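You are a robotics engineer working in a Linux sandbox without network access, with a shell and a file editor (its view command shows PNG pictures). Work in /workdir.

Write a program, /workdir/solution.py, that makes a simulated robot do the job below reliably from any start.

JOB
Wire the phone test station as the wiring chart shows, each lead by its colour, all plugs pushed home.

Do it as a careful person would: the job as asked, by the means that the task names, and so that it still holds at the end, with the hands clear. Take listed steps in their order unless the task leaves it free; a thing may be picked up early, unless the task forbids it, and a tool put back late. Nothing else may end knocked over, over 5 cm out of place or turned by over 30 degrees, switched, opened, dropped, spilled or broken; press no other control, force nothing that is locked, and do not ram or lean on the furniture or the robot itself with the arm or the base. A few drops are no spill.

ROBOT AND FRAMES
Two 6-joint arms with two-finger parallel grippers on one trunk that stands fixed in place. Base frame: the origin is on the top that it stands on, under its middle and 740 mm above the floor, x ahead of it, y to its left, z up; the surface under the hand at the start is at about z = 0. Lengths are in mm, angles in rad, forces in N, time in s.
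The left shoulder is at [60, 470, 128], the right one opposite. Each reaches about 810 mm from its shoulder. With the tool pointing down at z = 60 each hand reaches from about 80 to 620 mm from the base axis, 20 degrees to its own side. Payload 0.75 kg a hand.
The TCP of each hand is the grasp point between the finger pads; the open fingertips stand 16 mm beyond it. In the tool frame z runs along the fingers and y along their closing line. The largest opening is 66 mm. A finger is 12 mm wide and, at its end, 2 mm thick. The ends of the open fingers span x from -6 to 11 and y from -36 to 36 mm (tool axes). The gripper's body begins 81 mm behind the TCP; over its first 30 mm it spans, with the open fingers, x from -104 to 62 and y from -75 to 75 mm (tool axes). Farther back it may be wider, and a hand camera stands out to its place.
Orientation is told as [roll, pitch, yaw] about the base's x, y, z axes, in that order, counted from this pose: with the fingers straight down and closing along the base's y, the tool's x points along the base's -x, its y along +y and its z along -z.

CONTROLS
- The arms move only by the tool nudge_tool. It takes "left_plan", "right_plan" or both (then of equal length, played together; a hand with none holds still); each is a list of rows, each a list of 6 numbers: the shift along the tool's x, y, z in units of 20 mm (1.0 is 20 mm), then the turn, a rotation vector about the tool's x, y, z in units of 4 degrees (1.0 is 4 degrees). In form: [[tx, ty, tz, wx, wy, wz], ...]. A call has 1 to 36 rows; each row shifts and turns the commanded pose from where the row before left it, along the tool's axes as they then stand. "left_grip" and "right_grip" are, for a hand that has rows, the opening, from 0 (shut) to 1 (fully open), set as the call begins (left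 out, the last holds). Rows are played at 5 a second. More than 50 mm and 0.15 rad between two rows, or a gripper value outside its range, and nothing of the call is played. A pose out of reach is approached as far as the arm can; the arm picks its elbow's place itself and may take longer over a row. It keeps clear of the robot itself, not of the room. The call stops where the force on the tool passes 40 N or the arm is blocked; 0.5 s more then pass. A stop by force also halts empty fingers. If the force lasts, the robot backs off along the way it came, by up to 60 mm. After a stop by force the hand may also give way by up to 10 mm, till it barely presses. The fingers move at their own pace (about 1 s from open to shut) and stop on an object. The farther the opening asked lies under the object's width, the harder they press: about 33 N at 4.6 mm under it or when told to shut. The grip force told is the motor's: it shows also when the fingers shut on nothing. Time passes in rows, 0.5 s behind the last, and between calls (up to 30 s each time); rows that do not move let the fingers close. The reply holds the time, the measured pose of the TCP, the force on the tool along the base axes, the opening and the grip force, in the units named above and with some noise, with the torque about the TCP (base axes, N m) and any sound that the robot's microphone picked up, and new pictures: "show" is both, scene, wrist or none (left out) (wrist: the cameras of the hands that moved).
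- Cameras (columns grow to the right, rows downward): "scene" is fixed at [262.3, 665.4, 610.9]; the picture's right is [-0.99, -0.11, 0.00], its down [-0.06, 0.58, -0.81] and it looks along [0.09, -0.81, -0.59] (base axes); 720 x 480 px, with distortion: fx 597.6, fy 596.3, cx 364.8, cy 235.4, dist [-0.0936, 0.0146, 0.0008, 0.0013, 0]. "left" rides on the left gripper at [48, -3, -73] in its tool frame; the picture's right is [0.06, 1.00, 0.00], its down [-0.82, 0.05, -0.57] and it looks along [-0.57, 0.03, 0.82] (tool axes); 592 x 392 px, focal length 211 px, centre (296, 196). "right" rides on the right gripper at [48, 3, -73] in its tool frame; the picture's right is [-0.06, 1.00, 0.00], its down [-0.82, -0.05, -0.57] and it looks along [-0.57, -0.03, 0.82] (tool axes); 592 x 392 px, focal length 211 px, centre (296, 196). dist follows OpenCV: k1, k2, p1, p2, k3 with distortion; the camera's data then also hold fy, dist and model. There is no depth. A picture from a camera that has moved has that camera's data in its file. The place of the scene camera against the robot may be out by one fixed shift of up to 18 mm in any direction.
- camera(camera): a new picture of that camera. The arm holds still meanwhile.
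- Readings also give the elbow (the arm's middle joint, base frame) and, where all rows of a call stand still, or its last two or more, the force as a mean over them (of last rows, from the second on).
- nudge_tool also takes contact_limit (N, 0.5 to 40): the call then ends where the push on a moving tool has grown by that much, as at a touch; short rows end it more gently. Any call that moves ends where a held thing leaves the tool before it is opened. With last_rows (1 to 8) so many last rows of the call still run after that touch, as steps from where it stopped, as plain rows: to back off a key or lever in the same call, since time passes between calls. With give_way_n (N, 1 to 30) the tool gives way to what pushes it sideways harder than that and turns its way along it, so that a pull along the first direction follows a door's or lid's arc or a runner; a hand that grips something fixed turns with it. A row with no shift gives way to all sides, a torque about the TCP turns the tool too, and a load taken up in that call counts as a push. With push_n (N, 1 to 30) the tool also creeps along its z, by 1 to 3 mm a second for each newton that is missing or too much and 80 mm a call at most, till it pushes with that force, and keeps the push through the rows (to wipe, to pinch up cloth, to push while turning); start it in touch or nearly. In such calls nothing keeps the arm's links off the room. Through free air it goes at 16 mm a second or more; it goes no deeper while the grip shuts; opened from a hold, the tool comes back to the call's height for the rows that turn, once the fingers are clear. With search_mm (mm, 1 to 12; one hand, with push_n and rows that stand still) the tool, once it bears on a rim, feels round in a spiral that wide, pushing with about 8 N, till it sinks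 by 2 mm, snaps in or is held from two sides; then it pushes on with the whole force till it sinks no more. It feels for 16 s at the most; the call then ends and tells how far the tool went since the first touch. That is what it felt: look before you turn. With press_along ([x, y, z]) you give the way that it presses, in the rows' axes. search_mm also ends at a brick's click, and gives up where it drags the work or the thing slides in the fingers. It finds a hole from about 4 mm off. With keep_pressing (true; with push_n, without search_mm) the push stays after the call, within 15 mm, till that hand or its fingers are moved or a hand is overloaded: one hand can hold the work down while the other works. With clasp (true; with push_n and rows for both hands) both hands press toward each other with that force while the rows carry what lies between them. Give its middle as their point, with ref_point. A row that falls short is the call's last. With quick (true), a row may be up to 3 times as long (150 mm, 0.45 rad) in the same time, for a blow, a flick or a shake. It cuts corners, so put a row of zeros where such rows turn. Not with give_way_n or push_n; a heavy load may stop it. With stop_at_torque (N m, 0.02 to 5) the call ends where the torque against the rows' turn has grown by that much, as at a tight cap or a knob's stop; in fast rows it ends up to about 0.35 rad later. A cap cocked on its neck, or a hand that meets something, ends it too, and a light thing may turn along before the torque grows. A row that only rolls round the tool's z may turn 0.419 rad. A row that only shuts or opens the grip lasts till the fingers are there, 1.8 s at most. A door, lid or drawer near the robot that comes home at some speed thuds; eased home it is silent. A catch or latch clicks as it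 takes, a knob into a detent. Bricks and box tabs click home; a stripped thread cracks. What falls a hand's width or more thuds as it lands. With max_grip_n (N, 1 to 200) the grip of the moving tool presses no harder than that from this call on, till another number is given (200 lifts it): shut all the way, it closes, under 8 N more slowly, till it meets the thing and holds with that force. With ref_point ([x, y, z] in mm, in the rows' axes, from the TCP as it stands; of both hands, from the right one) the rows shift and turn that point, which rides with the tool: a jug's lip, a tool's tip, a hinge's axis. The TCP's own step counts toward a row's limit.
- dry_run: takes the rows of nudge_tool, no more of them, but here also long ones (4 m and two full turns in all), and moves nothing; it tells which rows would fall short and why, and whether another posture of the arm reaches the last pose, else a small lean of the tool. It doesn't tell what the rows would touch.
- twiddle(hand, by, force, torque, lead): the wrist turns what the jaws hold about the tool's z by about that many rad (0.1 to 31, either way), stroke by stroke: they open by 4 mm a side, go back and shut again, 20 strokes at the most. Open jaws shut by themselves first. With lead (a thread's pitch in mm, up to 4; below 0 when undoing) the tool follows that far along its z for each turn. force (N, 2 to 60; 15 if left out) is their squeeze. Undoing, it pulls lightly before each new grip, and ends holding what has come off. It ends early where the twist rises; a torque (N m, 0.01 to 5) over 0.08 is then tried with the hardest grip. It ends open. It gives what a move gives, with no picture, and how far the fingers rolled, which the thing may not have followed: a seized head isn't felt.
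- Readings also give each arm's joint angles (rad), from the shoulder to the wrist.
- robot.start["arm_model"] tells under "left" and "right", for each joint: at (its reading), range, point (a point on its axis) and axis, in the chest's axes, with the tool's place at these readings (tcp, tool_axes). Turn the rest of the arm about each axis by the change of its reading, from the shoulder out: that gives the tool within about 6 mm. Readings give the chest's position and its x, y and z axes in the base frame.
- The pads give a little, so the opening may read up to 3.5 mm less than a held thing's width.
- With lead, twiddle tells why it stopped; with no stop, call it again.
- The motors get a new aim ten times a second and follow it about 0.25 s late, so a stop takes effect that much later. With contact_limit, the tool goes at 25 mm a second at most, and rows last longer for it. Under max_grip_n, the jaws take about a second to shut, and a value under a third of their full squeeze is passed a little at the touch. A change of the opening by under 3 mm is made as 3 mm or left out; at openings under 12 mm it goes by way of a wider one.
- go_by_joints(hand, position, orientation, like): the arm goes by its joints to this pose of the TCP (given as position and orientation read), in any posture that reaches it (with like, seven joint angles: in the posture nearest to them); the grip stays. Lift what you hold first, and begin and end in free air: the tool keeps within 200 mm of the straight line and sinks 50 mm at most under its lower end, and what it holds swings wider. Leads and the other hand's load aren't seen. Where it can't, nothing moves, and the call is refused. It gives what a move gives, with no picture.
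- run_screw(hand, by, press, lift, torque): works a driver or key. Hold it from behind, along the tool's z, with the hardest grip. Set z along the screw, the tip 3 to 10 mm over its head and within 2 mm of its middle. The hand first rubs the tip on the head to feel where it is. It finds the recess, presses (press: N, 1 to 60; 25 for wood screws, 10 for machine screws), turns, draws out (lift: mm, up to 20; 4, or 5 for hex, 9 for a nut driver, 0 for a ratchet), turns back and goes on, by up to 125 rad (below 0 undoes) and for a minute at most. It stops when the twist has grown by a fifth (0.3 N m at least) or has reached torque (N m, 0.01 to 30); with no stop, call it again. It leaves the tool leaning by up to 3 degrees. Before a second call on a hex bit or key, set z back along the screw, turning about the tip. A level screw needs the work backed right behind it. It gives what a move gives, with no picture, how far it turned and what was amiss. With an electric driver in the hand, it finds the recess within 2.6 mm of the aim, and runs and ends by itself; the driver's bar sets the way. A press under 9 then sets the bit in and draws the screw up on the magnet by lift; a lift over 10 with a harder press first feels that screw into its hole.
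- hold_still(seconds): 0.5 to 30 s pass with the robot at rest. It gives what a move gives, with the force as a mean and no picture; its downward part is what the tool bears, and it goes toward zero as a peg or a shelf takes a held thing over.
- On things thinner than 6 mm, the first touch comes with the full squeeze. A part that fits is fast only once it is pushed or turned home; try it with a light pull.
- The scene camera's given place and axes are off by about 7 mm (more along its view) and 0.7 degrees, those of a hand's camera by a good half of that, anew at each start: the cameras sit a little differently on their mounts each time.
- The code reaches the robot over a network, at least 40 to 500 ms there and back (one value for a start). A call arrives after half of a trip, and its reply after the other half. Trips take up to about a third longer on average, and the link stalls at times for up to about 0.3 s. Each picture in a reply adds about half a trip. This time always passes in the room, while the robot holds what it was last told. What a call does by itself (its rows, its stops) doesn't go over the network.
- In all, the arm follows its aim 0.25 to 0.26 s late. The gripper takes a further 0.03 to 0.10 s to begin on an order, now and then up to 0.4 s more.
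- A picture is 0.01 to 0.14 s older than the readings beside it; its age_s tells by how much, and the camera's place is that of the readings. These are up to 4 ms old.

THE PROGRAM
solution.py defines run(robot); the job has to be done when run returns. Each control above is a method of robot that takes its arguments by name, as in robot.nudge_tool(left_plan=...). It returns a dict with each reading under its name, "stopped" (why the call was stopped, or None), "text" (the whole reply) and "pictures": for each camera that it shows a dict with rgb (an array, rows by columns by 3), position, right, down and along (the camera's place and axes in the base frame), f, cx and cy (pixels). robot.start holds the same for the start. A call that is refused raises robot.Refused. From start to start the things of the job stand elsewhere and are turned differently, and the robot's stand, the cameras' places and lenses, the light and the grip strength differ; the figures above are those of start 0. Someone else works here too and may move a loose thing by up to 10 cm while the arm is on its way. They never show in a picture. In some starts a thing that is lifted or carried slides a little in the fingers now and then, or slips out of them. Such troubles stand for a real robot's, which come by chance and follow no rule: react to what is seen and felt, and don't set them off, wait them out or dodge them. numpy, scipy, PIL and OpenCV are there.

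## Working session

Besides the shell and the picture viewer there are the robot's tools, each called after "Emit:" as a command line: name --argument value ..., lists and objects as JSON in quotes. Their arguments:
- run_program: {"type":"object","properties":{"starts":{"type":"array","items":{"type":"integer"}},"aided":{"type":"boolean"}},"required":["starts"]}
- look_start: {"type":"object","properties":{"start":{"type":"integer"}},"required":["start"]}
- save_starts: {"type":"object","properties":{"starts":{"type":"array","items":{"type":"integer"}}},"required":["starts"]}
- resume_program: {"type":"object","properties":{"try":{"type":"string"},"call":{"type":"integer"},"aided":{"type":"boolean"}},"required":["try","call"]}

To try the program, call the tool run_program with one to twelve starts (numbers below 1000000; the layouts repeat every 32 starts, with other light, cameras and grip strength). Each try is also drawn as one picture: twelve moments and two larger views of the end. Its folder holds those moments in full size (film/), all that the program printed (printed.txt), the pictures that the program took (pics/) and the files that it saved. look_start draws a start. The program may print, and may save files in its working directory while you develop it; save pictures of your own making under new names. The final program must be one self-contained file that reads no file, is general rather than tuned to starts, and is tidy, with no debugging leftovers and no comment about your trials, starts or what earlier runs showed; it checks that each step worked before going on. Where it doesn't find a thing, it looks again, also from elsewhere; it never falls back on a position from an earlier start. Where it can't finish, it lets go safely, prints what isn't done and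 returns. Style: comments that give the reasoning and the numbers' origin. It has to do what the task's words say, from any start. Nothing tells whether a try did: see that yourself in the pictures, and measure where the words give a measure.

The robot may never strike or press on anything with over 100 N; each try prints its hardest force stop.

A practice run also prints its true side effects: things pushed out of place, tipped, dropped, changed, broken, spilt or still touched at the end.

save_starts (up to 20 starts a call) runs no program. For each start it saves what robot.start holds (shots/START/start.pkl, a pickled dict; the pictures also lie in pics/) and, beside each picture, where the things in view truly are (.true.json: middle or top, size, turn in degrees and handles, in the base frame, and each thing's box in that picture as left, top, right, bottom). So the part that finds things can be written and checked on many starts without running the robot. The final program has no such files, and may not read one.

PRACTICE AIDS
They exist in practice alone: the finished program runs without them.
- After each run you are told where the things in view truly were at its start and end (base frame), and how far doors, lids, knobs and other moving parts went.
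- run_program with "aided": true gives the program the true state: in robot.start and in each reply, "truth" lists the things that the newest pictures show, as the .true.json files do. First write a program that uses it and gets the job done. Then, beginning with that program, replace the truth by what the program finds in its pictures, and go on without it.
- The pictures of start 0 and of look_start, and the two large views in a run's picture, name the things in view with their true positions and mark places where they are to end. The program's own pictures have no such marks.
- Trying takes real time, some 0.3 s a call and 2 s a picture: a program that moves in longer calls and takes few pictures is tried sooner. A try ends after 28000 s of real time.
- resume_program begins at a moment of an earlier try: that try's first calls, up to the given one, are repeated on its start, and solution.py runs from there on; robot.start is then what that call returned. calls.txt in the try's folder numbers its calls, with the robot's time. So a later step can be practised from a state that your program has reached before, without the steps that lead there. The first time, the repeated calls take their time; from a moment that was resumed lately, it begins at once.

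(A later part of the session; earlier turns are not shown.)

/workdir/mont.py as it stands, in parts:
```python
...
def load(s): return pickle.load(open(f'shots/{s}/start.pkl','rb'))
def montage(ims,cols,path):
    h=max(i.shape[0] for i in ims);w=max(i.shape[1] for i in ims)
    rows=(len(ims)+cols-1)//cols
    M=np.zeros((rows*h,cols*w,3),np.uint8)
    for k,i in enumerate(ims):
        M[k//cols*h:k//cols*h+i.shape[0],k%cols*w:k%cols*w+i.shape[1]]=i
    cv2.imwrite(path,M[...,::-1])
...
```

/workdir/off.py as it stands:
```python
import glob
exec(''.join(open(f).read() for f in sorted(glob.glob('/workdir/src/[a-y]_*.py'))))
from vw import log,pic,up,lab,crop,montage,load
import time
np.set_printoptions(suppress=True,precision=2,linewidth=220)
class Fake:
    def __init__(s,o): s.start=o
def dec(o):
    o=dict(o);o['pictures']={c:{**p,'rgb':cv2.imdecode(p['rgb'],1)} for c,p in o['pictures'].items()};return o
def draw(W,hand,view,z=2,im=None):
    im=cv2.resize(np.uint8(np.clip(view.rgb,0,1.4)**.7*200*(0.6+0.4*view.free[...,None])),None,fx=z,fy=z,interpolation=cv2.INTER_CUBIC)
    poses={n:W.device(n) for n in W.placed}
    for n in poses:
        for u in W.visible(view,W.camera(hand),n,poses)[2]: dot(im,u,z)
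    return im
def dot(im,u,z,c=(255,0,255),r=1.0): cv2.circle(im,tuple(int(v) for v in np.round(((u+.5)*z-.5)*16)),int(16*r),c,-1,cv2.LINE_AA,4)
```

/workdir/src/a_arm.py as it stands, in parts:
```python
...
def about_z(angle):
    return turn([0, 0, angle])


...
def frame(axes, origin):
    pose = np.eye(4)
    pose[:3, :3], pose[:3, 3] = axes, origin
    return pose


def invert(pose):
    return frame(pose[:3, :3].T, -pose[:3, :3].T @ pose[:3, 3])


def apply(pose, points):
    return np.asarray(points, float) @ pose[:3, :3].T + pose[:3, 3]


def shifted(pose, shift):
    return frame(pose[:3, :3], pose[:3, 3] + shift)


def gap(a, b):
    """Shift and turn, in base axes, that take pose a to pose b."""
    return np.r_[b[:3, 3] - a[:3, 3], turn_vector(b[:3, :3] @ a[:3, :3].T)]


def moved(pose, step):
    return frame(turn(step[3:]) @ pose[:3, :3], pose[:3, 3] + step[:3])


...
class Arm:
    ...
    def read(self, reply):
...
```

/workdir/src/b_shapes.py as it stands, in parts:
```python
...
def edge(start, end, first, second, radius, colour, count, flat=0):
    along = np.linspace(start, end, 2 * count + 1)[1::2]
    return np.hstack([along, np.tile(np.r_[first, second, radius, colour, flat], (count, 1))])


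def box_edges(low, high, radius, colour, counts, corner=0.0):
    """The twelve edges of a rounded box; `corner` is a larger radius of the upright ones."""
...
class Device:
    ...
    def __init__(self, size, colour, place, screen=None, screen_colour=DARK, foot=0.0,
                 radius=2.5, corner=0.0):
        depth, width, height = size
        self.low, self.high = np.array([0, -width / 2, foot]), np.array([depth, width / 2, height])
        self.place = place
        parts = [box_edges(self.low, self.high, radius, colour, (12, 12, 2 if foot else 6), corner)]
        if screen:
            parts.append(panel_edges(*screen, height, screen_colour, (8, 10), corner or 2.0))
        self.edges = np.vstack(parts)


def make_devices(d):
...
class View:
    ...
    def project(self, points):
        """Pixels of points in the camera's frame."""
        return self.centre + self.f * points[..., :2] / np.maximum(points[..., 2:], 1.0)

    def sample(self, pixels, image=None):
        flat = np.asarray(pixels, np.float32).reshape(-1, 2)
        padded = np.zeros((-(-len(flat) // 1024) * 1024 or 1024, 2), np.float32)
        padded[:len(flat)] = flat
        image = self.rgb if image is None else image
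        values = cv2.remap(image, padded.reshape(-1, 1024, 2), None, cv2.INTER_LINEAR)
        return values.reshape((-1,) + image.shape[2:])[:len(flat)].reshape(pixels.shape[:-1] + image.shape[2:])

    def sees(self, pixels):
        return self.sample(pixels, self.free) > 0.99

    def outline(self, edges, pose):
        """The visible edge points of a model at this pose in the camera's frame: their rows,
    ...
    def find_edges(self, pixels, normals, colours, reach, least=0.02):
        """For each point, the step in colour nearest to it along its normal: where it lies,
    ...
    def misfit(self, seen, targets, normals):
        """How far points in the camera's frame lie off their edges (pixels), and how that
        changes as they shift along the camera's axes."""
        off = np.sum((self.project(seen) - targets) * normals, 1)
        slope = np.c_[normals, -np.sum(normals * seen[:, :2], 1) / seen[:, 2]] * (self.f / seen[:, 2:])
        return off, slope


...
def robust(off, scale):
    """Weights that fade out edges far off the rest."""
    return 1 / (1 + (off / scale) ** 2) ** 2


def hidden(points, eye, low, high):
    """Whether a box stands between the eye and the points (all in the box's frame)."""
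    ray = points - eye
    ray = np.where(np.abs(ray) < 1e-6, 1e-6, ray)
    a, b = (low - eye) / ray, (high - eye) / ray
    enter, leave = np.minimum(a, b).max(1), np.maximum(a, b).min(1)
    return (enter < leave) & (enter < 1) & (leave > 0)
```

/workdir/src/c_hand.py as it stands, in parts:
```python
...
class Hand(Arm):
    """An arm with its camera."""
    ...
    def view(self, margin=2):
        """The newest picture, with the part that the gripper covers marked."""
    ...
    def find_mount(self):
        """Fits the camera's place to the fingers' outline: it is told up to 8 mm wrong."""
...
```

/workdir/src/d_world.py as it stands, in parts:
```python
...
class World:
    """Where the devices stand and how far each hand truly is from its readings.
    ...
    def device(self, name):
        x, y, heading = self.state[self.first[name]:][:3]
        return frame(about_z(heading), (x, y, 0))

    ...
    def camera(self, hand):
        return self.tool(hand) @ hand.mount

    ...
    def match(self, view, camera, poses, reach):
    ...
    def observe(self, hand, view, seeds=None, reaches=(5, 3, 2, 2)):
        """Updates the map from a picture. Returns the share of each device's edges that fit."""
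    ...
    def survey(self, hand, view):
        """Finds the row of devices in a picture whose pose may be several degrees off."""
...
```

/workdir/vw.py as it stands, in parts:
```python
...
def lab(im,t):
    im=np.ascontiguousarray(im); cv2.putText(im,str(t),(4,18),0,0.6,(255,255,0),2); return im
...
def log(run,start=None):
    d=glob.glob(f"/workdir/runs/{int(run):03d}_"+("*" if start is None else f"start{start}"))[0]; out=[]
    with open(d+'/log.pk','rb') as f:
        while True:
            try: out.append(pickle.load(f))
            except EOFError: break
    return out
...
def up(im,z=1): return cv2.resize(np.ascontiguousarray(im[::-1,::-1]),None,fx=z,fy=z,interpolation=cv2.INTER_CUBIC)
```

View /workdir/view/a.png

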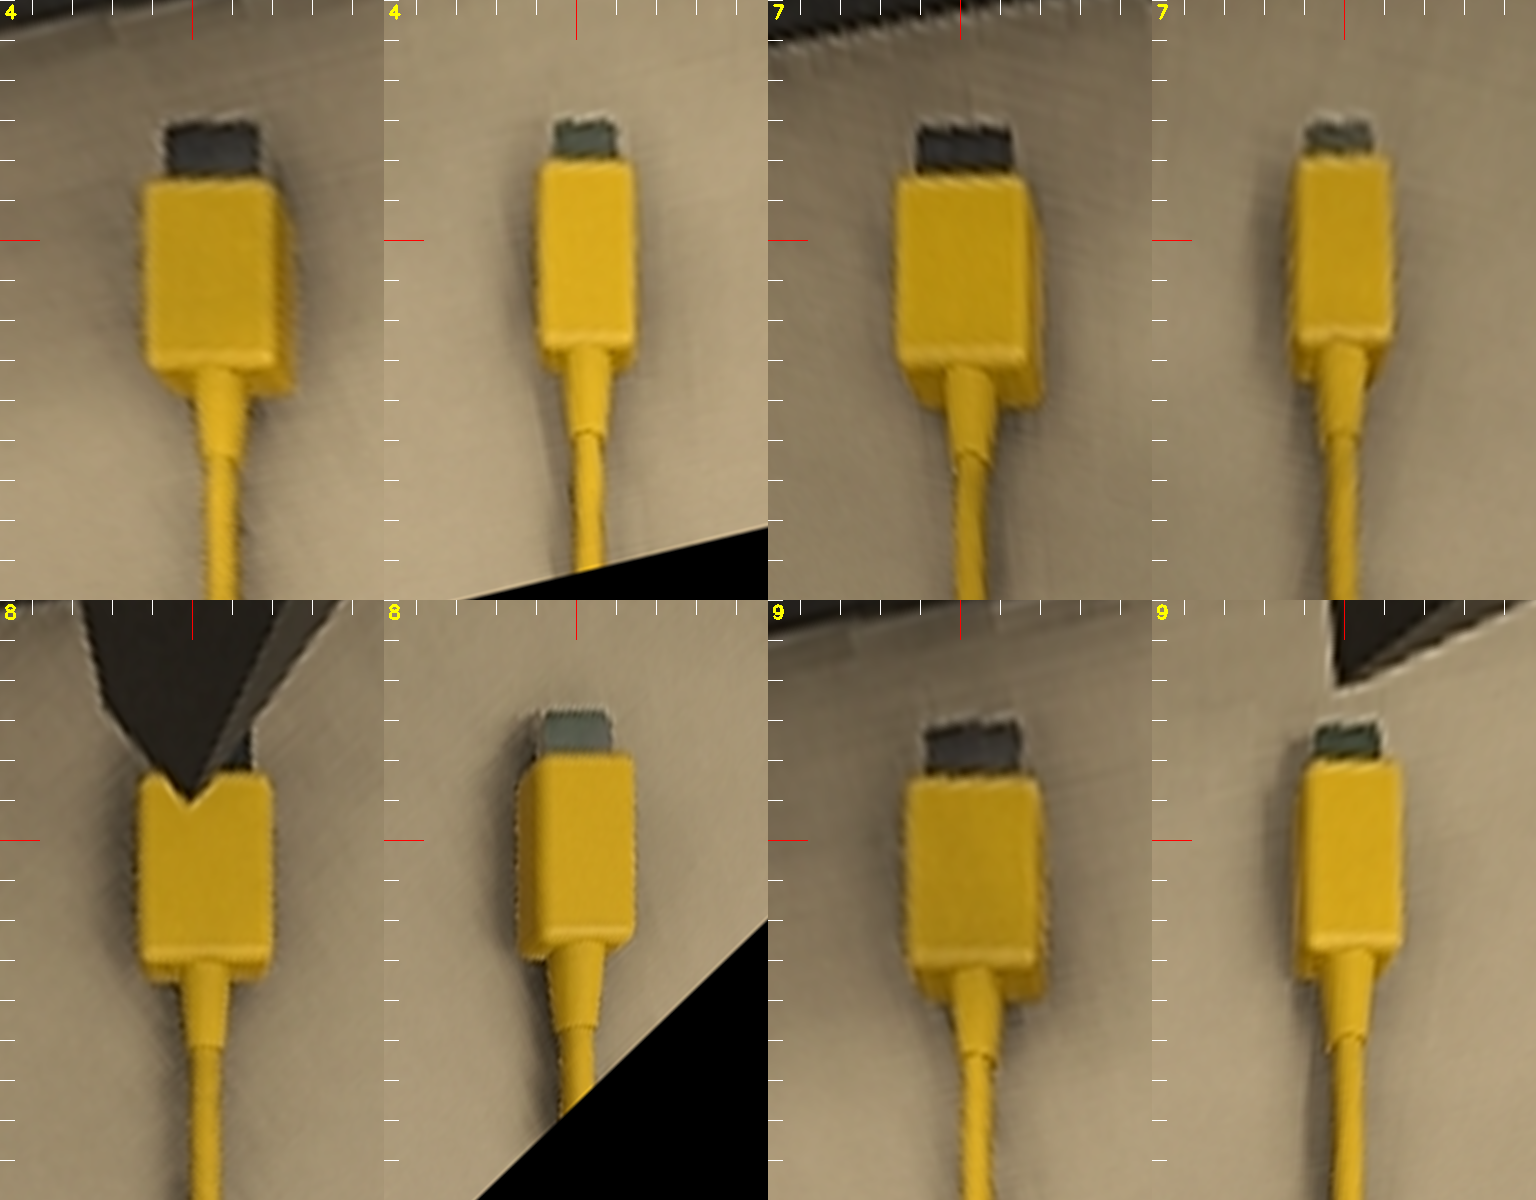

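```bash
cd /workdir
cat > src/e_plugs.py <<'E'


# ---------------------------------------------------------------- plugs

class Kind:
    """A size of plug. Its frame: the middle of the body's front, x along the nose, z up."""

    def __init__(self, name, length, width, height, nose):
        self.name, self.length, self.width, self.height, self.nose = name, length, width, height, nose
        self.low, self.high = np.array([-length, -width / 2, -height / 2]), np.array([0, width / 2, height / 2])

    def edges(self, colour):
        """The body's edges and those of the strain relief, which tapers from 6.5 to 4.5 mm."""
        parts = [box_edges(self.low, self.high, 1.2, colour, (8, 6, 2))]
        for back, radius in ((3, 2.95), (5, 2.75), (7, 2.55), (9, 2.35)):
            spot = (-self.length - back, 0, 0)
            parts += [edge(spot, spot, a, b, radius, colour, 1) for a in (Y, -Y) for b in (Z, -Z)]
        return np.vstack(parts)


WIDE, NARROW = Kind("wide", 24, 17, 9, 9), Kind("narrow", 23, 12, 8, 7)
LEADS = {"yellow": YELLOW, "black": DARK, "red": RED, "blue": BLUE}
PLUG_EDGES = {(colour, kind): kind.edges(LEADS[colour]) for colour in LEADS for kind in (WIDE, NARROW)}


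def likeness(rgb, colour):
    """From 0 to 1, how much each pixel has a lead's colour."""
    red, green, blue = np.moveaxis(rgb, -1, 0)
    top = rgb.max(-1)
    if colour == "black":
        return np.clip((0.68 - top) / 0.3, 0, 1) * np.clip(2 - 5 * (top - rgb.min(-1)) / (top + 0.15), 0, 1)
    lead = {"yellow": np.minimum(red, green) - blue, "red": red - np.maximum(green, blue),
            "blue": blue - np.maximum(red, green)}[colour]
    return np.clip((lead / (top + 0.15) - 0.08) / 0.27, 0, 1)


def plug_outline(view, colour, kind, pose):
    """The outline of a plug at this pose in the camera's frame, less what the plug itself covers."""
    edges = PLUG_EDGES[colour, kind]
    rows, points, pixels, normals = view.outline(edges, pose)
    eye = invert(pose)[:3, 3]
    ray = (points - eye) / np.linalg.norm(points - eye, axis=1)[:, None]
    relief = edges[rows, 9] > 2
    clear = np.where(relief, ~hidden(points + 60 * ray, eye, kind.low - 0.8, kind.high + 0.8),
                     ~hidden(points + 60 * ray, eye, np.array([-kind.length - 40, -3.6, -3.6]),
                             np.array([-kind.length, 3.6, 3.6])))
    return points[clear], pixels[clear], normals[clear]


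def fit_plug(view, camera, colour, kind, pose, doubt, reaches=(3, 2, 2)):
    """Fits a plug's pose to its edges. `doubt` is how far it may be off, in its own axes.
    Returns the pose, the share of the visible outline that fits and the share that is visible."""
    known, change = np.diag(1 / np.square(doubt)), np.zeros(6)
    start = invert(camera) @ pose
    for reach in reaches:
        points, pixels, normals = plug_outline(view, colour, kind, start @ moved(np.eye(4), change))
        visible = view.sees(pixels)
        if visible.sum() < 6:
            return pose, 0.0, 0.0
        targets, found = view.find_edges(pixels, normals, np.tile(LEADS[colour], (len(points), 1)), reach, 0.04)
        for scale in (reach, reach / 2):
            now = start @ moved(np.eye(4), change)
            off, slope = view.misfit(apply(now, points), targets, normals)
            slope = slope @ now[:3, :3]
            slope = np.c_[slope, np.cross(points, slope)]
            weights = found * robust(off, scale) / 0.6 ** 2
            change = change - np.linalg.solve(known + slope.T * weights @ slope, known @ change + slope.T * weights @ off)
    return pose @ moved(np.eye(4), change), np.sum(found & (np.abs(off) < 0.9)) / visible.sum(), visible.mean()


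class Plug:
    def __init__(self, colour, kind, pose, merit):
        self.colour, self.kind, self.pose, self.merit = colour, kind, pose, merit

    @property
    def middle(self):
        return apply(self.pose, (-self.kind.length / 2, 0, 0))

    @property
    def heading(self):
        return np.arctan2(self.pose[1, 0], self.pose[0, 0])


def plug_merit(view, camera, like, colour, kind, pose):
    """From 0 to 1: colour inside the outline, none outside it, and a cable that leaves at the back."""
    local = invert(camera) @ pose
    points, pixels, normals = plug_outline(view, colour, kind, local)
    step = max(1.3, 1.2 * view.f / local[2, 3])
    seen = view.sees(pixels + step * normals)
    if seen.mean() < 0.55:
        return 0.0
    contrast = (view.sample(pixels - step * normals, like) - view.sample(pixels + step * normals, like))[seen].mean()
    fan = np.radians(np.arange(-40, 41, 8))[:, None, None]
    cable = np.array([-kind.length - 10, 0, -1.5]) + np.array([3, 7, 11, 15])[:, None] * (-np.cos(fan) * X + np.sin(fan) * Y)
    cable = view.project(apply(local, cable))
    tail = np.where(view.sees(cable), view.sample(cable, like), 0.5).mean(1).max()
    return contrast * (0.6 + 0.4 * min(1.0, tail / 0.6))


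def find_plugs(view, camera, colour, devices, near=None):
    """The plugs of one colour that lie on the bench, best first. `near` limits it to one spot."""
    like = likeness(view.rgb, colour).astype(np.float32)
    low, high = ((0, -520), (560, 520)) if near is None else (near[:2] - 130, near[:2] + 130)
    grid = np.stack(np.meshgrid(np.arange(low[0], high[0], 1.5), np.arange(low[1], high[1], 1.5), [6.0],
                                indexing="ij"), -1)[:, :, 0]
    seen = apply(invert(camera), grid)
    pixels = view.project(seen)
    open_bench = view.sees(pixels) & (np.linalg.norm(seen, axis=-1) < 4 * camera[2, 3])
    for name, pose in devices.items():
        local = apply(invert(pose), grid)
        open_bench &= (local[..., 0] < -4) | (np.abs(local[..., 1]) > DEVICES[name].high[1] + 25)
    flat = (view.sample(pixels, like) * open_bench).astype(np.float32)
    # A body fills a 9 mm square, which no cable does, but not much of a 45 mm square.
    thick = cv2.GaussianBlur(cv2.erode(flat, np.ones((5, 5), np.uint8)), (0, 0), 3) - cv2.blur(flat, (31, 31)) * 0.6
    peaks = np.argwhere((thick > 0.12) & (thick >= cv2.dilate(thick, np.ones((15, 15), np.uint8))))
    plugs = []
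    for i, j in sorted(peaks, key=lambda p: -thick[tuple(p)])[:6]:
        trials = []
        shifts = np.stack(np.meshgrid(np.arange(-8, 8.1, 2), np.arange(-4.5, 4.6, 1.5), [0.0]), -1).reshape(-1, 1, 3)
        for kind in (WIDE, NARROW):
            scores = []
            for heading in np.radians(np.arange(0, 360, 10)):
                pose = frame(about_z(heading), (*grid[i, j, :2], kind.height / 2)) @ shifted(np.eye(4), X * kind.length / 2)
                local = invert(camera) @ pose
                points, _, normals = plug_outline(view, colour, kind, local)
                spots, step = view.project(apply(local, points + shifts)), max(1.3, 1.5 * view.f / local[2, 3])
                score = np.mean((view.sample(spots - step * normals, like) - view.sample(spots + step * normals, like))
                                * view.sees(spots), 1)
                scores.append((score.max(), pose @ shifted(np.eye(4), shifts[score.argmax(), 0])))
            best = int(np.argmax([score for score, _ in scores]))
            opposite = max(((best + k) % 36 for k in (17, 18, 19)), key=lambda k: scores[k][0])
            for k in (best, opposite):
                pose, share, _ = fit_plug(view, camera, colour, kind, scores[k][1], (5, 5, 0.3, 0.03, 0.02, 0.3))
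                trials.append(Plug(colour, kind, pose, plug_merit(view, camera, like, colour, kind, pose) * (1 + share) / 2))
        plugs.append(max(trials, key=lambda plug: plug.merit))
        plugs[-1].trials = [t.merit for t in trials]
    return sorted(plugs, key=lambda plug: -plug.merit)
E
cat > t2.py <<'E'
from off import *
for st in [2,12]:
  L=log(6,st);r=Fake(dec(L[0][2]));Hs=[Hand(r,h) for h in ['left','right']];W=World(Hs)
  tr={t['name']:t for t in L[0][2]['truth']}
  for H,i0 in zip(Hs,[1,17]):
    H.read(dec(L[i0+2][2]));print(H.find_mount())
    for i in range(i0,i0+9):
        H.read(dec(L[i][2]));v=H.view()
        sh=W.survey(H,v) if i==i0 else W.observe(H,v)
        t0=time.time();o=''
        if (i-i0) not in (1,2,3,6): continue
        for c in LEADS:
            for p in find_plugs(v,W.camera(H),c,{n:W.device(n) for n in W.placed}):
                cen=apply(p.pose,(-12.5,0,0))[:2]
                t=min((tr[f'{k} {c} plug'] for k in('wide','narrow')),key=lambda t:np.linalg.norm(cen-t['centre'][:2]))
                e=cen-t['centre'][:2]
                o+=f"\n    {c} {p.kind.name} {np.round(p.trials,2)} "+(f"{t['name'][:4]} {e.round(1)} {np.degrees(p.heading)-t['yaw']-90:.1f}" if np.linalg.norm(e)<40 else f'FALSE {cen.round()}')
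        print(st,i,f'{time.time()-t0:.2f}',o)
E
python3 t2.py
```

```text
0.8214285714285714
2 2 0.69 
    yellow wide [0.88 0.32 0.35 0.13] wide [-4.6 -1.7] 1.1
    yellow narrow [0.29 0.1  0.79 0.28] narr [-1.9 -2.3] 0.7
    black wide [0.84 0.29 0.58 0.17] wide [-6.  -0.9] 0.6
    black narrow [0.14 0.15 0.19 0.2 ] FALSE [259. 381.]
    black wide [0.13 0.13 0.11 0.11] FALSE [425. 385.]
    black narrow [0. 0. 0. 0.] FALSE [267. 423.]
    black wide [0. 0. 0. 0.] FALSE [444. 476.]
    black wide [0. 0. 0. 0.] FALSE [434. 432.]
    red narrow [0.21 0.11 0.26 0.21] FALSE [374. 348.]
    blue narrow [0.37 0.13 0.85 0.28] narr [-0.5 -2.4] 1.8
    blue wide [0.68 0.26 0.44 0.1 ] wide [-2.7 -2.4] 2.2
2 3 0.53 
    yellow narrow [0.55 0.23 0.88 0.32] narr [-2.7 -1.5] 0.3
    yellow wide [0.84 0.33 0.42 0.13] wide [-4.8 -1.2] 0.9
    black wide [0.27 0.14 0.15 0.15] FALSE [112. 377.]
    black narrow [0.14 0.13 0.25 0.18] FALSE [271. 382.]
    black wide [ 0.02  0.01 -0.    0.  ] FALSE [277. 510.]
    black narrow [0. 0. 0. 0.] FALSE [278. 432.]
    black wide [0. 0. 0. 0.] FALSE [ 98. 436.]
    black wide [0. 0. 0. 0.] FALSE [269. 470.]
2 4 0.79 
    yellow wide [0.85 0.32 0.37 0.15] wide [-4.3 -0.4] 1.8
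    yellow narrow [0.35 0.14 0.78 0.31] narr [-2.1 -0.9] 0.5
    yellow narrow [0.18 0.13 0.19 0.13] FALSE [405. 393.]
    yellow wide [0.15 0.14 0.1  0.05] FALSE [378. 354.]
    black wide [0.74 0.25 0.48 0.17] wide [-4.4 -0.4] 0.3
    black narrow [0.21 0.24 0.25 0.  ] FALSE [438. 422.]
    black narrow [0.17 0.17 0.22 0.2 ] FALSE [320. 375.]
    black narrow [0.12 0.17 0.19 0.15] FALSE [375. 383.]
    black narrow [0.01 0.01 0.01 0.01] FALSE [425. 511.]
    black wide [0. 0. 0. 0.] FALSE [422. 464.]
    red narrow [0.1  0.07 0.17 0.35] FALSE [449. 409.]
    red wide [0.25 0.18 0.16 0.08] FALSE [406. 392.]
    red wide [0.2  0.19 0.15 0.02] FALSE [379. 356.]
    blue narrow [0.4  0.17 0.88 0.33] narr [-1.5 -0.9] 1.2
    blue wide [0.81 0.35 0.4  0.16] wide [-3.3 -1.2] -0.0
    blue narrow [0.29 0.17 0.3  0.19] FALSE [436. 380.]
2 7 0.38 
    yellow wide [0.83 0.39 0.31 0.14] wide [-3.2  1.1] 1.3
    yellow narrow [0.35 0.15 0.78 0.34] narr [-1.3  0.1] 0.2
    black narrow [0.35 0.16 0.68 0.27] narr [-1.8  1.8] -0.7
    blue wide [0.86 0.39 0.45 0.17] wide [-2.3 -1. ] 1.2
0.8928571428571429
2 18 0.72 
    yellow wide [0.73 0.25 0.66 0.15] wide [-11.4  -5. ] 2.5
    yellow narrow [0.38 0.11 0.7  0.2 ] narr [-7.7 -3.2] 2.7
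    yellow wide [0.37 0.17 0.36 0.22] FALSE [483. 351.]
    yellow narrow [0.26 0.28 0.29 0.26] FALSE [453. 350.]
    black narrow [0.35 0.29 0.58 0.5 ] FALSE [509. 403.]
    black narrow [0.3  0.47 0.47 0.54] FALSE [509. 405.]
    black narrow [0.13 0.12 0.18 0.24] FALSE [471. 380.]
    red narrow [0.   0.17 0.83 0.29] narr [-0.8 -1.3] -0.6
    red wide [0.44 0.44 0.35 0.31] FALSE [464. 349.]
    red wide [0.44 0.26 0.34 0.14] FALSE [484. 349.]
    blue narrow [0.35 0.12 0.64 0.23] narr [-5.   0.9] 4.5
    blue wide [0.56 0.18 0.46 0.12] wide [-7.7 -2.6] -1.6
2 19 0.52 
    yellow narrow [0.34 0.21 0.74 0.49] narr [-1.9 -0.5] 3.3
    yellow wide [0.66 0.46 0.62 0.35] wide [-5.3 -1.4] 4.7
    black narrow [0.74 0.25 0.86 0.27] wide [-7.2 -6.6] 4.1
    black narrow [0.43 0.17 0.82 0.27] narr [-4.8 -5.1] 3.4
    black wide [0.13 0.15 0.1  0.01] FALSE [ 160. -448.]
    black wide [0.01 0.01 0.01 0.01] FALSE [  99. -397.]
    red narrow [0.52 0.14 0.89 0.2 ] narr [ 4.6 -0.9] -1.4
    red wide [0.86 0.31 0.53 0.15] wide [ 2.8 -1.1] 0.4
2 20 0.51 
    yellow narrow [0.37 0.12 0.76 0.27] narr [1.8 2. ] 2.7
    yellow wide [0.66 0.3  0.32 0.15] wide [-0.8  1.2] 3.4
    black wide [0.35 0.3  0.34 0.31] FALSE [489. 360.]
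    red narrow [0.43 0.13 0.94 0.29] narr [3.1 1.6] 0.2
    red wide [0. 0. 0. 0.] FALSE [513. 415.]
    blue narrow [0.28 0.13 0.75 0.26] narr [3.1 4.3] 2.0
    blue wide [0.58 0.27 0.33 0.11] wide [1.4 2.1] -1.1
    blue narrow [0.  0.  0.2 0. ] FALSE [518. 371.]
2 23 0.30 
    black narrow [0.02 0.   0.03 0.  ] FALSE [ 342. -165.]
    blue narrow [0.31 0.16 0.58 0.28] narr [3.9 2.7] 2.7
    blue wide [0. 0. 0. 0.] wide [1.7 1. ] 11.2
0.5535714285714286
12 2 0.68 
    yellow wide [0.79 0.37 0.42 0.15] wide [ 0. -8.] -2.7
    yellow narrow [0.26 0.13 0.76 0.26] narr [-1.4 -4.3] -2.7
    yellow wide [0.22 0.1  0.21 0.12] FALSE [402. 476.]
    yellow narrow [0.1  0.09 0.12 0.07] FALSE [415. 427.]
    yellow narrow [0.01 0.01 0.05 0.06] FALSE [423. 461.]
    black narrow [0.2  0.18 0.22 0.15] FALSE [397. 270.]
    black narrow [0.13 0.17 0.1  0.21] FALSE [260. 274.]
    black narrow [0.17 0.16 0.17 0.16] FALSE [478. 268.]
    black wide [0.1  0.11 0.1  0.09] FALSE [410. 400.]
    black wide [0. 0. 0. 0.] FALSE [247. 399.]
    black wide [0. 0. 0. 0.] FALSE [551. 317.]
    blue wide [0.66 0.29 0.5  0.19] wide [-4. -2.] -2.2
12 3 0.52 
    black narrow [0.17 0.15 0.13 0.2 ] FALSE [231. 274.]
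    black wide [0.18 0.18 0.16 0.15] FALSE [325. 275.]
    black wide [0.14 0.17 0.15 0.16] FALSE [103. 370.]
    black wide [0. 0. 0. 0.] FALSE [552. 410.]
    black wide [0. 0. 0. 0.] FALSE [ 90. 417.]
    black wide [0. 0. 0. 0.] FALSE [256. 432.]
    red wide [0. 0. 0. 0.] wide [-6.2 -2. ] 175.5
    blue narrow [0.36 0.41 0.71 0.55] narr [-2.5 -3.4] 2.2
12 4 0.75 
    yellow narrow [0.21 0.15 0.8  0.35] narr [-0.7 -7.5] -2.0
    yellow narrow [0.   0.   0.61 0.  ] FALSE [392. 478.]
    yellow wide [0.58 0.   0.39 0.57] wide [  3.1 -11.2] 179.9
    yellow wide [0.36 0.   0.29 0.09] FALSE [397. 439.]
    yellow narrow [0.2  0.18 0.22 0.2 ] FALSE [565. 241.]
    black wide [0.25 0.21 0.12 0.15] FALSE [240. 267.]
    black narrow [0.2  0.2  0.23 0.19] FALSE [369. 271.]
    black narrow [0.18 0.16 0.18 0.18] FALSE [567. 270.]
    black narrow [0.1  0.11 0.16 0.04] FALSE [373. 448.]
    black narrow [0.11 0.11 0.11 0.12] FALSE [385. 411.]
    black wide [0. 0. 0. 0.] FALSE [384. 368.]
    red narrow [0.22 0.2  0.26 0.24] FALSE [561. 240.]
    blue wide [0.54 0.35 0.4  0.2 ] wide [-2.2 -6. ] -1.1
12 7 0.40 
    yellow wide [0.92 0.68 0.46 0.31] wide [  0.9 -10.7] 2.6
    yellow narrow [0.24 0.15 0.91 0.51] narr [-0.3 -8.8] -3.3
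    black narrow [0.   0.   0.5  0.46] narr [ 26.  -24.6] -203.3
    black narrow [0.21 0.17 0.3  0.32] wide [ -4.1 -11.3] -182.1
    black wide [0.18 0.2  0.19 0.18] FALSE [361. 274.]
    black wide [0.03 0.   0.01 0.  ] FALSE [408. 284.]
0.8392857142857143
12 18 0.40 
    yellow wide [0.95 0.33 0.55 0.11] wide [ 0.3 -7. ] -2.1
    yellow narrow [0.45 0.12 0.92 0.28] narr [-0.1 -5.1] -1.4
    black narrow [0.29 0.19 0.89 0.38] narr [ 3.6 -9.2] -2.1
    red wide [0.92 0.33 0.42 0.13] wide [-6.6 -5.3] -2.3
    blue narrow [0.41 0.11 0.78 0.27] narr [-3.4 -4. ] -1.3
    blue wide [0.68 0.24 0.41 0.08] wide [-2.2 -4.3] -0.9
12 19 0.47 
    black wide [0.15 0.16 0.13 0.01] FALSE [ 142. -497.]
    black wide [0.16 0.14 0.14 0.06] FALSE [ 143. -445.]
    black wide [0.04 0.01 0.02 0.01] FALSE [ 101. -398.]
    black wide [0. 0. 0. 0.] FALSE [  80. -450.]
    red wide [0.93 0.37 0.51 0.16] wide [-4.  -5.6] -1.5
    red narrow [0.52 0.   0.91 0.63] narr [-4.3 -5.9] -1.9
    blue narrow [0.42 0.17 0.87 0.32] narr [-1.3 -4.5] -0.9
    blue wide [0.71 0.2  0.56 0.15] wide [-1.2 -4.9] -1.9
12 20 0.43 
    yellow narrow [0.39 0.14 0.94 0.32] narr [ 1.8 -5. ] -1.3
    yellow wide [0.89 0.67 0.53 0.25] wide [ 1.8 -6.4] -0.7
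    black narrow [0.2  0.34 0.92 0.46] narr [ 4.2 -9.2] -1.1
    red wide [0.84 0.37 0.38 0.15] wide [-3.2 -5.3] -2.8
    red wide [0. 0. 0. 0.] narr [ -4.8 -12.4] 89.3
    blue narrow [0.31 0.14 0.8  0.32] narr [-0.4 -4.4] -1.8
    blue wide [0.68 0.28 0.38 0.12] wide [ 0.5 -4.2] -0.4
12 23 0.44 
    yellow narrow [0.42 0.16 0.9  0.36] narr [ 3.2 -5.4] -0.7
    yellow wide [0.87 0.42 0.7  0.28] wide [ 3.2 -6.1] 0.1
    yellow narrow [0.08 0.07 0.1  0.06] FALSE [513. 256.]
    red wide [0.87 0.52 0.36 0.18] wide [-0.3 -4.9] -2.3
    red narrow [0.02 0.02 0.03 0.02] FALSE [516. 254.]
    blue narrow [0.32 0.16 0.93 0.38] narr [ 2.  -4.6] -1.0
    blue wide [0.79 0.44 0.5  0.22] wide [ 2.  -4.7] -1.2
```

```bash
cd /workdir && cat > ba.py <<'E'
from off import *
import off,copy,pickle
# collect views with World poses
obs=[];Ws={}
for st in [2,12]:
  L=log(6,st);r=Fake(dec(L[0][2]));Hs=[Hand(r,h) for h in ['left','right']];W=World(Hs)
  seq=[(Hs[0],1),(Hs[1],17)] if st==2 else [(Hs[1],17)]
  for H,i0 in seq:
    H.read(dec(L[i0+2][2]));H.find_mount()
    for i in range(i0,i0+9):
        H.read(dec(L[i][2]));v=H.view()
        sh=W.survey(H,v) if i==i0 else W.observe(H,v)
        obs.append([st,H.side,6,i,v,W.camera(H)])
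  L=log(7,st);H=Hs[0] if st==2 else Hs[1]
  for i in range(1,len(L)):
    if H.side in L[i][2]['pictures']:
        H.read(dec(L[i][2]));v=H.view();sh=W.observe(H,v,reaches=(8,5,3,2,2))
        obs.append([st,H.side,7,i,v,W.camera(H)])
        print(st,i,[(int(a),b) for a,b in sh.values()],W.state[W.first[H.side]+6:][:3],np.degrees(W.state[W.first[H.side]+9:][:3]))
  Ws[st]=W;print(W.state[:18].reshape(6,3).T,np.degrees(W.state[18:24]),np.degrees(W.state[30:36]))
keys=[(k,j) for k in DIMS for j in range(len(DIMS[k]))]
D={k:np.array(v,float) for k,v in DIMS.items()};names=list(DEVICES)
base=make_devices(D);dd={}
for k,j in keys:
    D2=copy.deepcopy(D);D2[k][j]+=1;m=make_devices(D2);dd[k,j]={n:m[n].edges[:,:3]-base[n].edges[:,:3] for n in names}
cam0=[o[5].copy() for o in obs];nk=len(keys);N=nk+36+6*len(obs)
for it in range(8):
    DEVICES.update(make_devices(D));A=np.zeros((N,N));b=np.zeros(N);res=[]
    for c,o in enumerate(obs):
        st,v,cam=o[0],o[4],o[5];W=Ws[st];ci=nk+36+6*c
        for n,(pts,tg,nm,rows,cnt) in W.match(v,cam,{n:W.device(n) for n in names},3 if it<5 else 2).items():
            if not len(pts): continue
            P=W.device(n);sp=apply(P,pts);of,sl=v.misfit(apply(invert(cam),sp),tg,nm);sl=sl@cam[:3,:3].T
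            J=np.zeros((len(of),N));di=nk+(18 if st==12 else 0)+W.first[n]
            for a,kj in enumerate(keys): J[:,a]=np.sum(dd[kj][n][rows]@P[:3,:3].T*sl,1)
            J[:,di:di+2]=sl[:,:2];J[:,di+2]=np.cross(sp-P[:3,3],sl)[:,2];J[:,ci:ci+6]=-np.c_[sl,np.cross(sp-cam[:3,3],sl)]
            w=robust(of,2 if it<4 else 1)/.5**2;A+=J.T*w@J;b+=J.T*w@of;res+=list(of)
        p=1/np.r_[[2.5]*3,[.02]*3]**2;A[ci:ci+6,ci:ci+6]+=np.diag(p);b[ci:ci+6]+=p*gap(cam0[c],cam)
    x=-np.linalg.solve(A+1e-3*np.eye(N),b)
    for a,(k,j) in enumerate(keys): D[k][j]+=x[a]
    Ws[2].state[:18]+=x[nk:nk+18];Ws[12].state[:18]+=x[nk+18:nk+36]
    for c,o in enumerate(obs): o[5]=moved(o[5],x[nk+36+6*c:][:6])
    print(it,np.median(np.abs(res)),len(res))
for k in D: print(k,D[k])
for st in Ws: print(Ws[st].state[:18].reshape(6,3).T*[[1],[1],[57.3]])
print(np.std([gap(a,o[5]) for a,o in zip(cam0,obs)],0)*[1,1,1,57,57,57])
pickle.dump(([(o[0],o[1],o[2],o[3],o[4].rgb,o[4].free,o[5]) for o in obs],{st:{n:Ws[st].device(n) for n in names} for st in Ws},D),open('ba.pk','wb'))
E
time python3 ba.py
```

```text
2 2 [(1, 1), (41, 54), (95, 96), (14, 14)] [ 0.18  1.23 -0.11] [-0.25  0.39  0.1 ]
2 3 [(29, 37), (85, 96)] [ 0.01  1.28 -0.99] [-0.35  0.39  0.08]
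2 4 [(21, 23), (71, 91)] [ 0.91  1.14 -0.86] [-0.31  0.35 -0.09]
2 5 [(29, 33), (83, 96)] [ 1.05  0.06 -1.09] [-0.23  0.31  0.07]
2 6 [(28, 32), (75, 96)] [ 1.63  1.91 -1.38] [-0.06  0.24  0.11]
2 7 [(45, 58), (89, 96), (4, 9)] [ 0.43  1.46 -0.86] [-0.35  0.25  0.01]
2 8 [(1, 1), (44, 59), (88, 96), (10, 21)] [ 0.07  1.25 -0.53] [-0.18  0.08  0.01]
2 9 [(2, 3), (68, 96), (23, 24), (11, 11), (18, 41)] [-0.48  0.38  0.86] [ 0.05  0.4  -0.04]
2 10 [(63, 82), (13, 13), (15, 22)] [-0.25  0.4   0.88] [ 0.12  0.76 -0.13]
2 11 [(39, 45), (16, 16), (0, 1)] [-2.06 -0.32  1.47] [-0.07  0.11 -0.16]
2 12 [(15, 16), (57, 71), (19, 20), (12, 29)] [-0.93 -0.73  0.47] [0.52 0.45 0.  ]
2 13 [(68, 74), (10, 19), (12, 17)] [ 0.35  0.04 -0.38] [-0.23  0.39  0.55]
2 14 [(9, 17), (54, 86), (51, 52), (24, 51)] [-0.21 -0.46 -1.36] [0.11 0.1  0.19]
2 15 [(17, 36), (67, 91), (44, 50), (3, 3), (24, 52)] [-0.49 -0.85 -0.65] [0.05 0.08 0.3 ]
2 16 [(37, 46), (45, 51), (18, 18), (4, 4), (18, 21), (56, 88)] [-0.2  -0.86  0.16] [0.24 0.76 0.03]
2 17 [(29, 44), (26, 32), (9, 9), (10, 10), (63, 88)] [ 0.17 -0.91 -0.46] [0.32 0.88 0.04]
2 18 [(14, 25), (15, 20), (10, 10), (46, 74)] [ 0.67 -0.29 -0.32] [ 0.04  0.74 -0.14]
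2 19 [(33, 53), (11, 12), (55, 88)] [ 0.6  -1.64 -0.4 ] [ 0.12  0.66 -0.05]
2 20 [(23, 27), (23, 28), (7, 7), (52, 88)] [ 1.6   0.64 -0.65] [-0.05  0.49  0.08]
2 21 [(25, 67), (20, 54), (25, 25), (19, 22), (68, 88)] [ 0.45  0.15 -1.76] [-0.16  0.61 -0.32]
2 22 [(31, 71), (29, 56), (40, 41), (41, 44), (62, 88)] [ 0.11  0.62 -0.56] [-0.24  0.5  -0.45]
2 23 [(68, 88), (17, 22), (1, 1), (19, 23), (44, 52), (25, 50)] [-0.6   1.31  0.92] [-0.08  0.86 -0.46]
2 24 [(31, 51), (9, 12), (2, 4), (25, 32), (2, 8)] [-0.5   1.2   0.53] [-0.02  0.96 -0.49]
2 25 [(48, 70), (0, 4), (0, 1), (16, 28), (16, 24)] [ 1.44 -0.13  0.55] [ 0.05  0.85 -0.67]
2 26 [(53, 88), (17, 39), (13, 14), (51, 62), (19, 38)] [ 1.36 -1.2   0.15] [-0.02  0.72 -0.07]
[[ 341.63  343.03  345.84  346.63  347.28  349.55]
 [ 290.52  175.41   54.67  -44.5  -159.01 -260.13]
 [   0.02    0.02    0.02    0.02    0.01   -0.  ]] [-0.96 -0.12  0.25  0.24  0.08  0.01] [-1.03 -0.14 -0.4   4.56 -1.63 -3.63]
12 2 [(14, 26), (37, 60), (45, 49)] [ 0.04 -0.96  1.34] [0.38 0.44 0.4 ]
12 3 [(33, 60), (30, 42)] [ 0.53 -0.62  0.74] [0.41 0.63 0.43]
12 4 [(27, 59), (15, 19)] [0.96 0.32 0.73] [0.37 1.16 0.34]
12 5 [(27, 60), (20, 20)] [ 0.69 -0.23  1.04] [-0.1   0.93 -0.34]
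12 6 [(39, 60), (25, 31)] [0.95 0.5  3.08] [ 0.15  1.5  -1.32]
12 7 [(5, 15), (32, 60), (44, 74)] [ 0.28 -0.57  2.17] [0.19 0.02 0.17]
12 8 [(13, 24), (33, 60), (50, 71), (3, 3)] [-0.14  0.33  1.96] [-0.06 -0.01 -0.03]
12 9 [(21, 38), (4, 4), (28, 35), (74, 96), (15, 27)] [0.09 0.55 1.9 ] [-0.13  0.34 -0.05]
12 10 [(14, 28), (15, 22), (62, 91)] [0.19 0.7  1.69] [-0.15  0.5   0.09]
12 11 [(10, 13), (11, 22), (66, 66)] [-0.39  0.96  1.64] [ 0.06  0.01 -0.03]
12 12 [(10, 18), (11, 18), (57, 92)] [-0.38 -0.45  1.46] [0.24 0.22 0.07]
12 13 [(27, 34), (13, 20), (54, 91), (1, 4)] [-0.49  1.65  1.47] [-0.34  0.13 -0.  ]
12 14 [(20, 49), (13, 33), (62, 96), (8, 17)] [-0.95  1.2   1.23] [-0.55 -0.56  0.08]
12 15 [(23, 50), (18, 35), (83, 96), (17, 28)] [-1.32  1.06  0.95] [-0.39 -0.59 -0.16]
12 16 [(62, 88), (15, 15), (15, 18), (38, 42), (43, 54)] [0.39 1.19 1.7 ] [-0.45  0.76  0.05]
12 17 [(59, 86), (7, 7), (3, 6), (17, 23), (32, 44)] [0.16 1.12 1.08] [-0.31  0.88  0.31]
12 18 [(42, 63), (4, 5), (15, 15), (16, 35)] [-0.46  0.54  1.67] [-0.03  0.91  0.27]
12 19 [(59, 88), (0, 1), (16, 23), (11, 17)] [-0.3 -0.1  1.3] [-0.42  0.79 -0.07]
12 20 [(66, 88), (4, 4), (17, 19), (25, 50)] [-0.55  1.63  1.89] [-0.11  0.8   0.35]
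12 21 [(53, 88), (13, 17), (0, 6), (52, 71), (33, 70)] [-0.36  1.31 -0.14] [-0.66  0.36  0.46]
12 22 [(55, 88), (18, 18), (5, 14), (56, 64), (33, 69)] [0.1  1.49 0.77] [-0.6   0.48  0.2 ]
12 23 [(29, 41), (29, 57), (16, 17), (3, 5), (22, 22), (78, 88)] [-0.13 -0.25  1.61] [-0.1   0.68  0.3 ]
12 24 [(23, 32), (27, 53), (3, 4), (8, 8), (61, 85)] [-0.71 -0.31  0.73] [-0.1   0.59  0.38]
12 25 [(8, 9), (26, 33), (5, 5), (31, 56)] [-0.99  0.42  0.95] [-0.03  0.46  0.21]
12 26 [(38, 41), (34, 41), (56, 77)] [-0.73 -2.72  0.76] [0.16 0.48 0.38]
12 27 [(7, 16), (29, 32), (53, 86)] [ 1.29  0.91 -0.03] [0.41 0.04 0.4 ]
12 28 [(21, 51), (38, 72), (16, 20), (8, 15), (65, 88)] [-0.66  0.87 -1.6 ] [-0.34  0.06  0.38]
12 29 [(27, 56), (40, 68), (27, 30), (25, 26), (68, 88)] [ 0.07  0.47 -0.51] [-0.28  0.26  0.24]
[[ 428.39  430.77  433.46  435.38  438.23  441.12]
 [ 187.31   75.09  -43.41 -143.14 -258.24 -358.55]
 [   0.02    0.02    0.02    0.02    0.01   -0.03]] [0. 0. 0. 0. 0. 0.] [ 0.01  0.46 -0.71  1.72  1.05  0.43]Traceback (most recent call last):
  File "/workdir/ba.py", line 23, in <module>
    base=make_devices(D);dd={}
  File "<string>", line 229, in make_devices
  File "<string>", line 219, in __init__
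ValueError: The truth value of an array with more than one element is ambiguous. Use a.any() or a.all()

real	0m6.477s
user	0m5.916s
sys	0m0.550s
```

```bash
cd /workdir && sed -i 's/        if screen:/        if screen is not None:/' src/b_shapes.py && sed -i 's/^        print(st,i,\[/        0 and print(st,i,[/' ba.py && time python3 ba.py
```

```text
[[ 341.63  343.03  345.84  346.63  347.28  349.55]
 [ 290.52  175.41   54.67  -44.5  -159.01 -260.13]
 [   0.02    0.02    0.02    0.02    0.01   -0.  ]] [-0.96 -0.12  0.25  0.24  0.08  0.01] [-1.03 -0.14 -0.4   4.56 -1.63 -3.63]
[[ 428.39  430.77  433.46  435.38  438.23  441.12]
 [ 187.31   75.09  -43.41 -143.14 -258.24 -358.55]
 [   0.02    0.02    0.02    0.02    0.01   -0.03]] [0. 0. 0. 0. 0. 0.] [ 0.01  0.46 -0.71  1.72  1.05  0.43]
0 0.7702636574742933 13359
1 0.28705492407954697 13798
2 0.21938592528029832 13964
3 0.20409539558845183 14035
4 0.19892635288587424 14083
5 0.17818749867300873 13808
6 0.17316594910558308 13850
7 0.17177815187067053 13954
reader [118.58  69.42  55.87   8.75  34.25  55.27]
computer [124.   123.99  62.93  27.54  96.13 104.29]
phone [152.25  76.05  48.01   5.07 143.37  65.6   33.61]
meter [69.12 94.35 58.87 14.95 54.01 74.5 ]
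charger [100.5   65.42  58.76]
[[ 341.87  343.25  344.57  345.85  347.96  349.78]
 [ 290.19  175.31   55.22  -44.92 -160.51 -261.83]
 [   0.67    0.73    0.74    0.77    0.73    0.81]]
[[ 432.31  433.96  435.54  436.97  439.19  440.88]
 [ 192.22   76.71  -43.49 -143.7  -259.05 -359.37]
 [   0.9     0.84    0.9     0.86    0.87    0.88]]
[1.88 1.69 1.55 0.29 0.39 0.38]
real	0m12.740s
user	0m17.456s
sys	0m1.131s
```

```bash
cd /workdir && cat > t2.py <<'E'
from off import *
import pickle
obs,P,D=pickle.load(open('ba.pk','rb'))
S={'link':('reader',0),'reader':('computer',28),'phone':('computer',-28),'green':('green phone',0),'pink':('pink phone',0),'out':('meter',25),'in':('meter',-25),'power':('charger',0)}
ims=[]
for k,(n,y) in S.items():
    c=[]
    for st,side,run,i,rgb,free,cam in obs:
        T=invert(cam)@P[st][n];p=apply(T,(0,y,39));u=np.array([295.5,195.5])+210.8*p[:2]/p[2]
        if not(15<u[0]<577 and 15<u[1]<377) or free[int(u[1])-8:int(u[1])+8,int(u[0])-15:int(u[0])+15].min()<1: continue
        c.append((np.linalg.norm(p),st,i,T,rgb))
    c.sort(key=lambda a:a[0])
    for d,st,i,T,rgb in c[:6]:
        b,a=np.meshgrid(39+np.arange(8,-8,-0.1),y+np.arange(12,-12,-0.1),indexing='ij')
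        p=apply(T,np.stack([0*a,a,b],-1));px=np.array([295.5,195.5])+210.8*p[...,:2]/p[...,2:]
        im=np.uint8(np.clip(cv2.remap(rgb,np.float32(px),None,cv2.INTER_CUBIC)/1.3,0,1)**.6*255)
        im[80,:20]=im[80,-20:]=im[:20,120]=im[-20:,120]=(255,0,0)
        e=invert(T)[:3,3]-(0,y,39)
        ims.append(lab(im,f'{st}/{i} {d:.0f} e{np.degrees(np.arctan2(e[2],-e[0])):.0f}'))
    ims+=[ims[0]*0]*(6-len(c[:6]))
montage(ims,6,'view/a.png')
E
python3 t2.py
```

```text
(no output)
```

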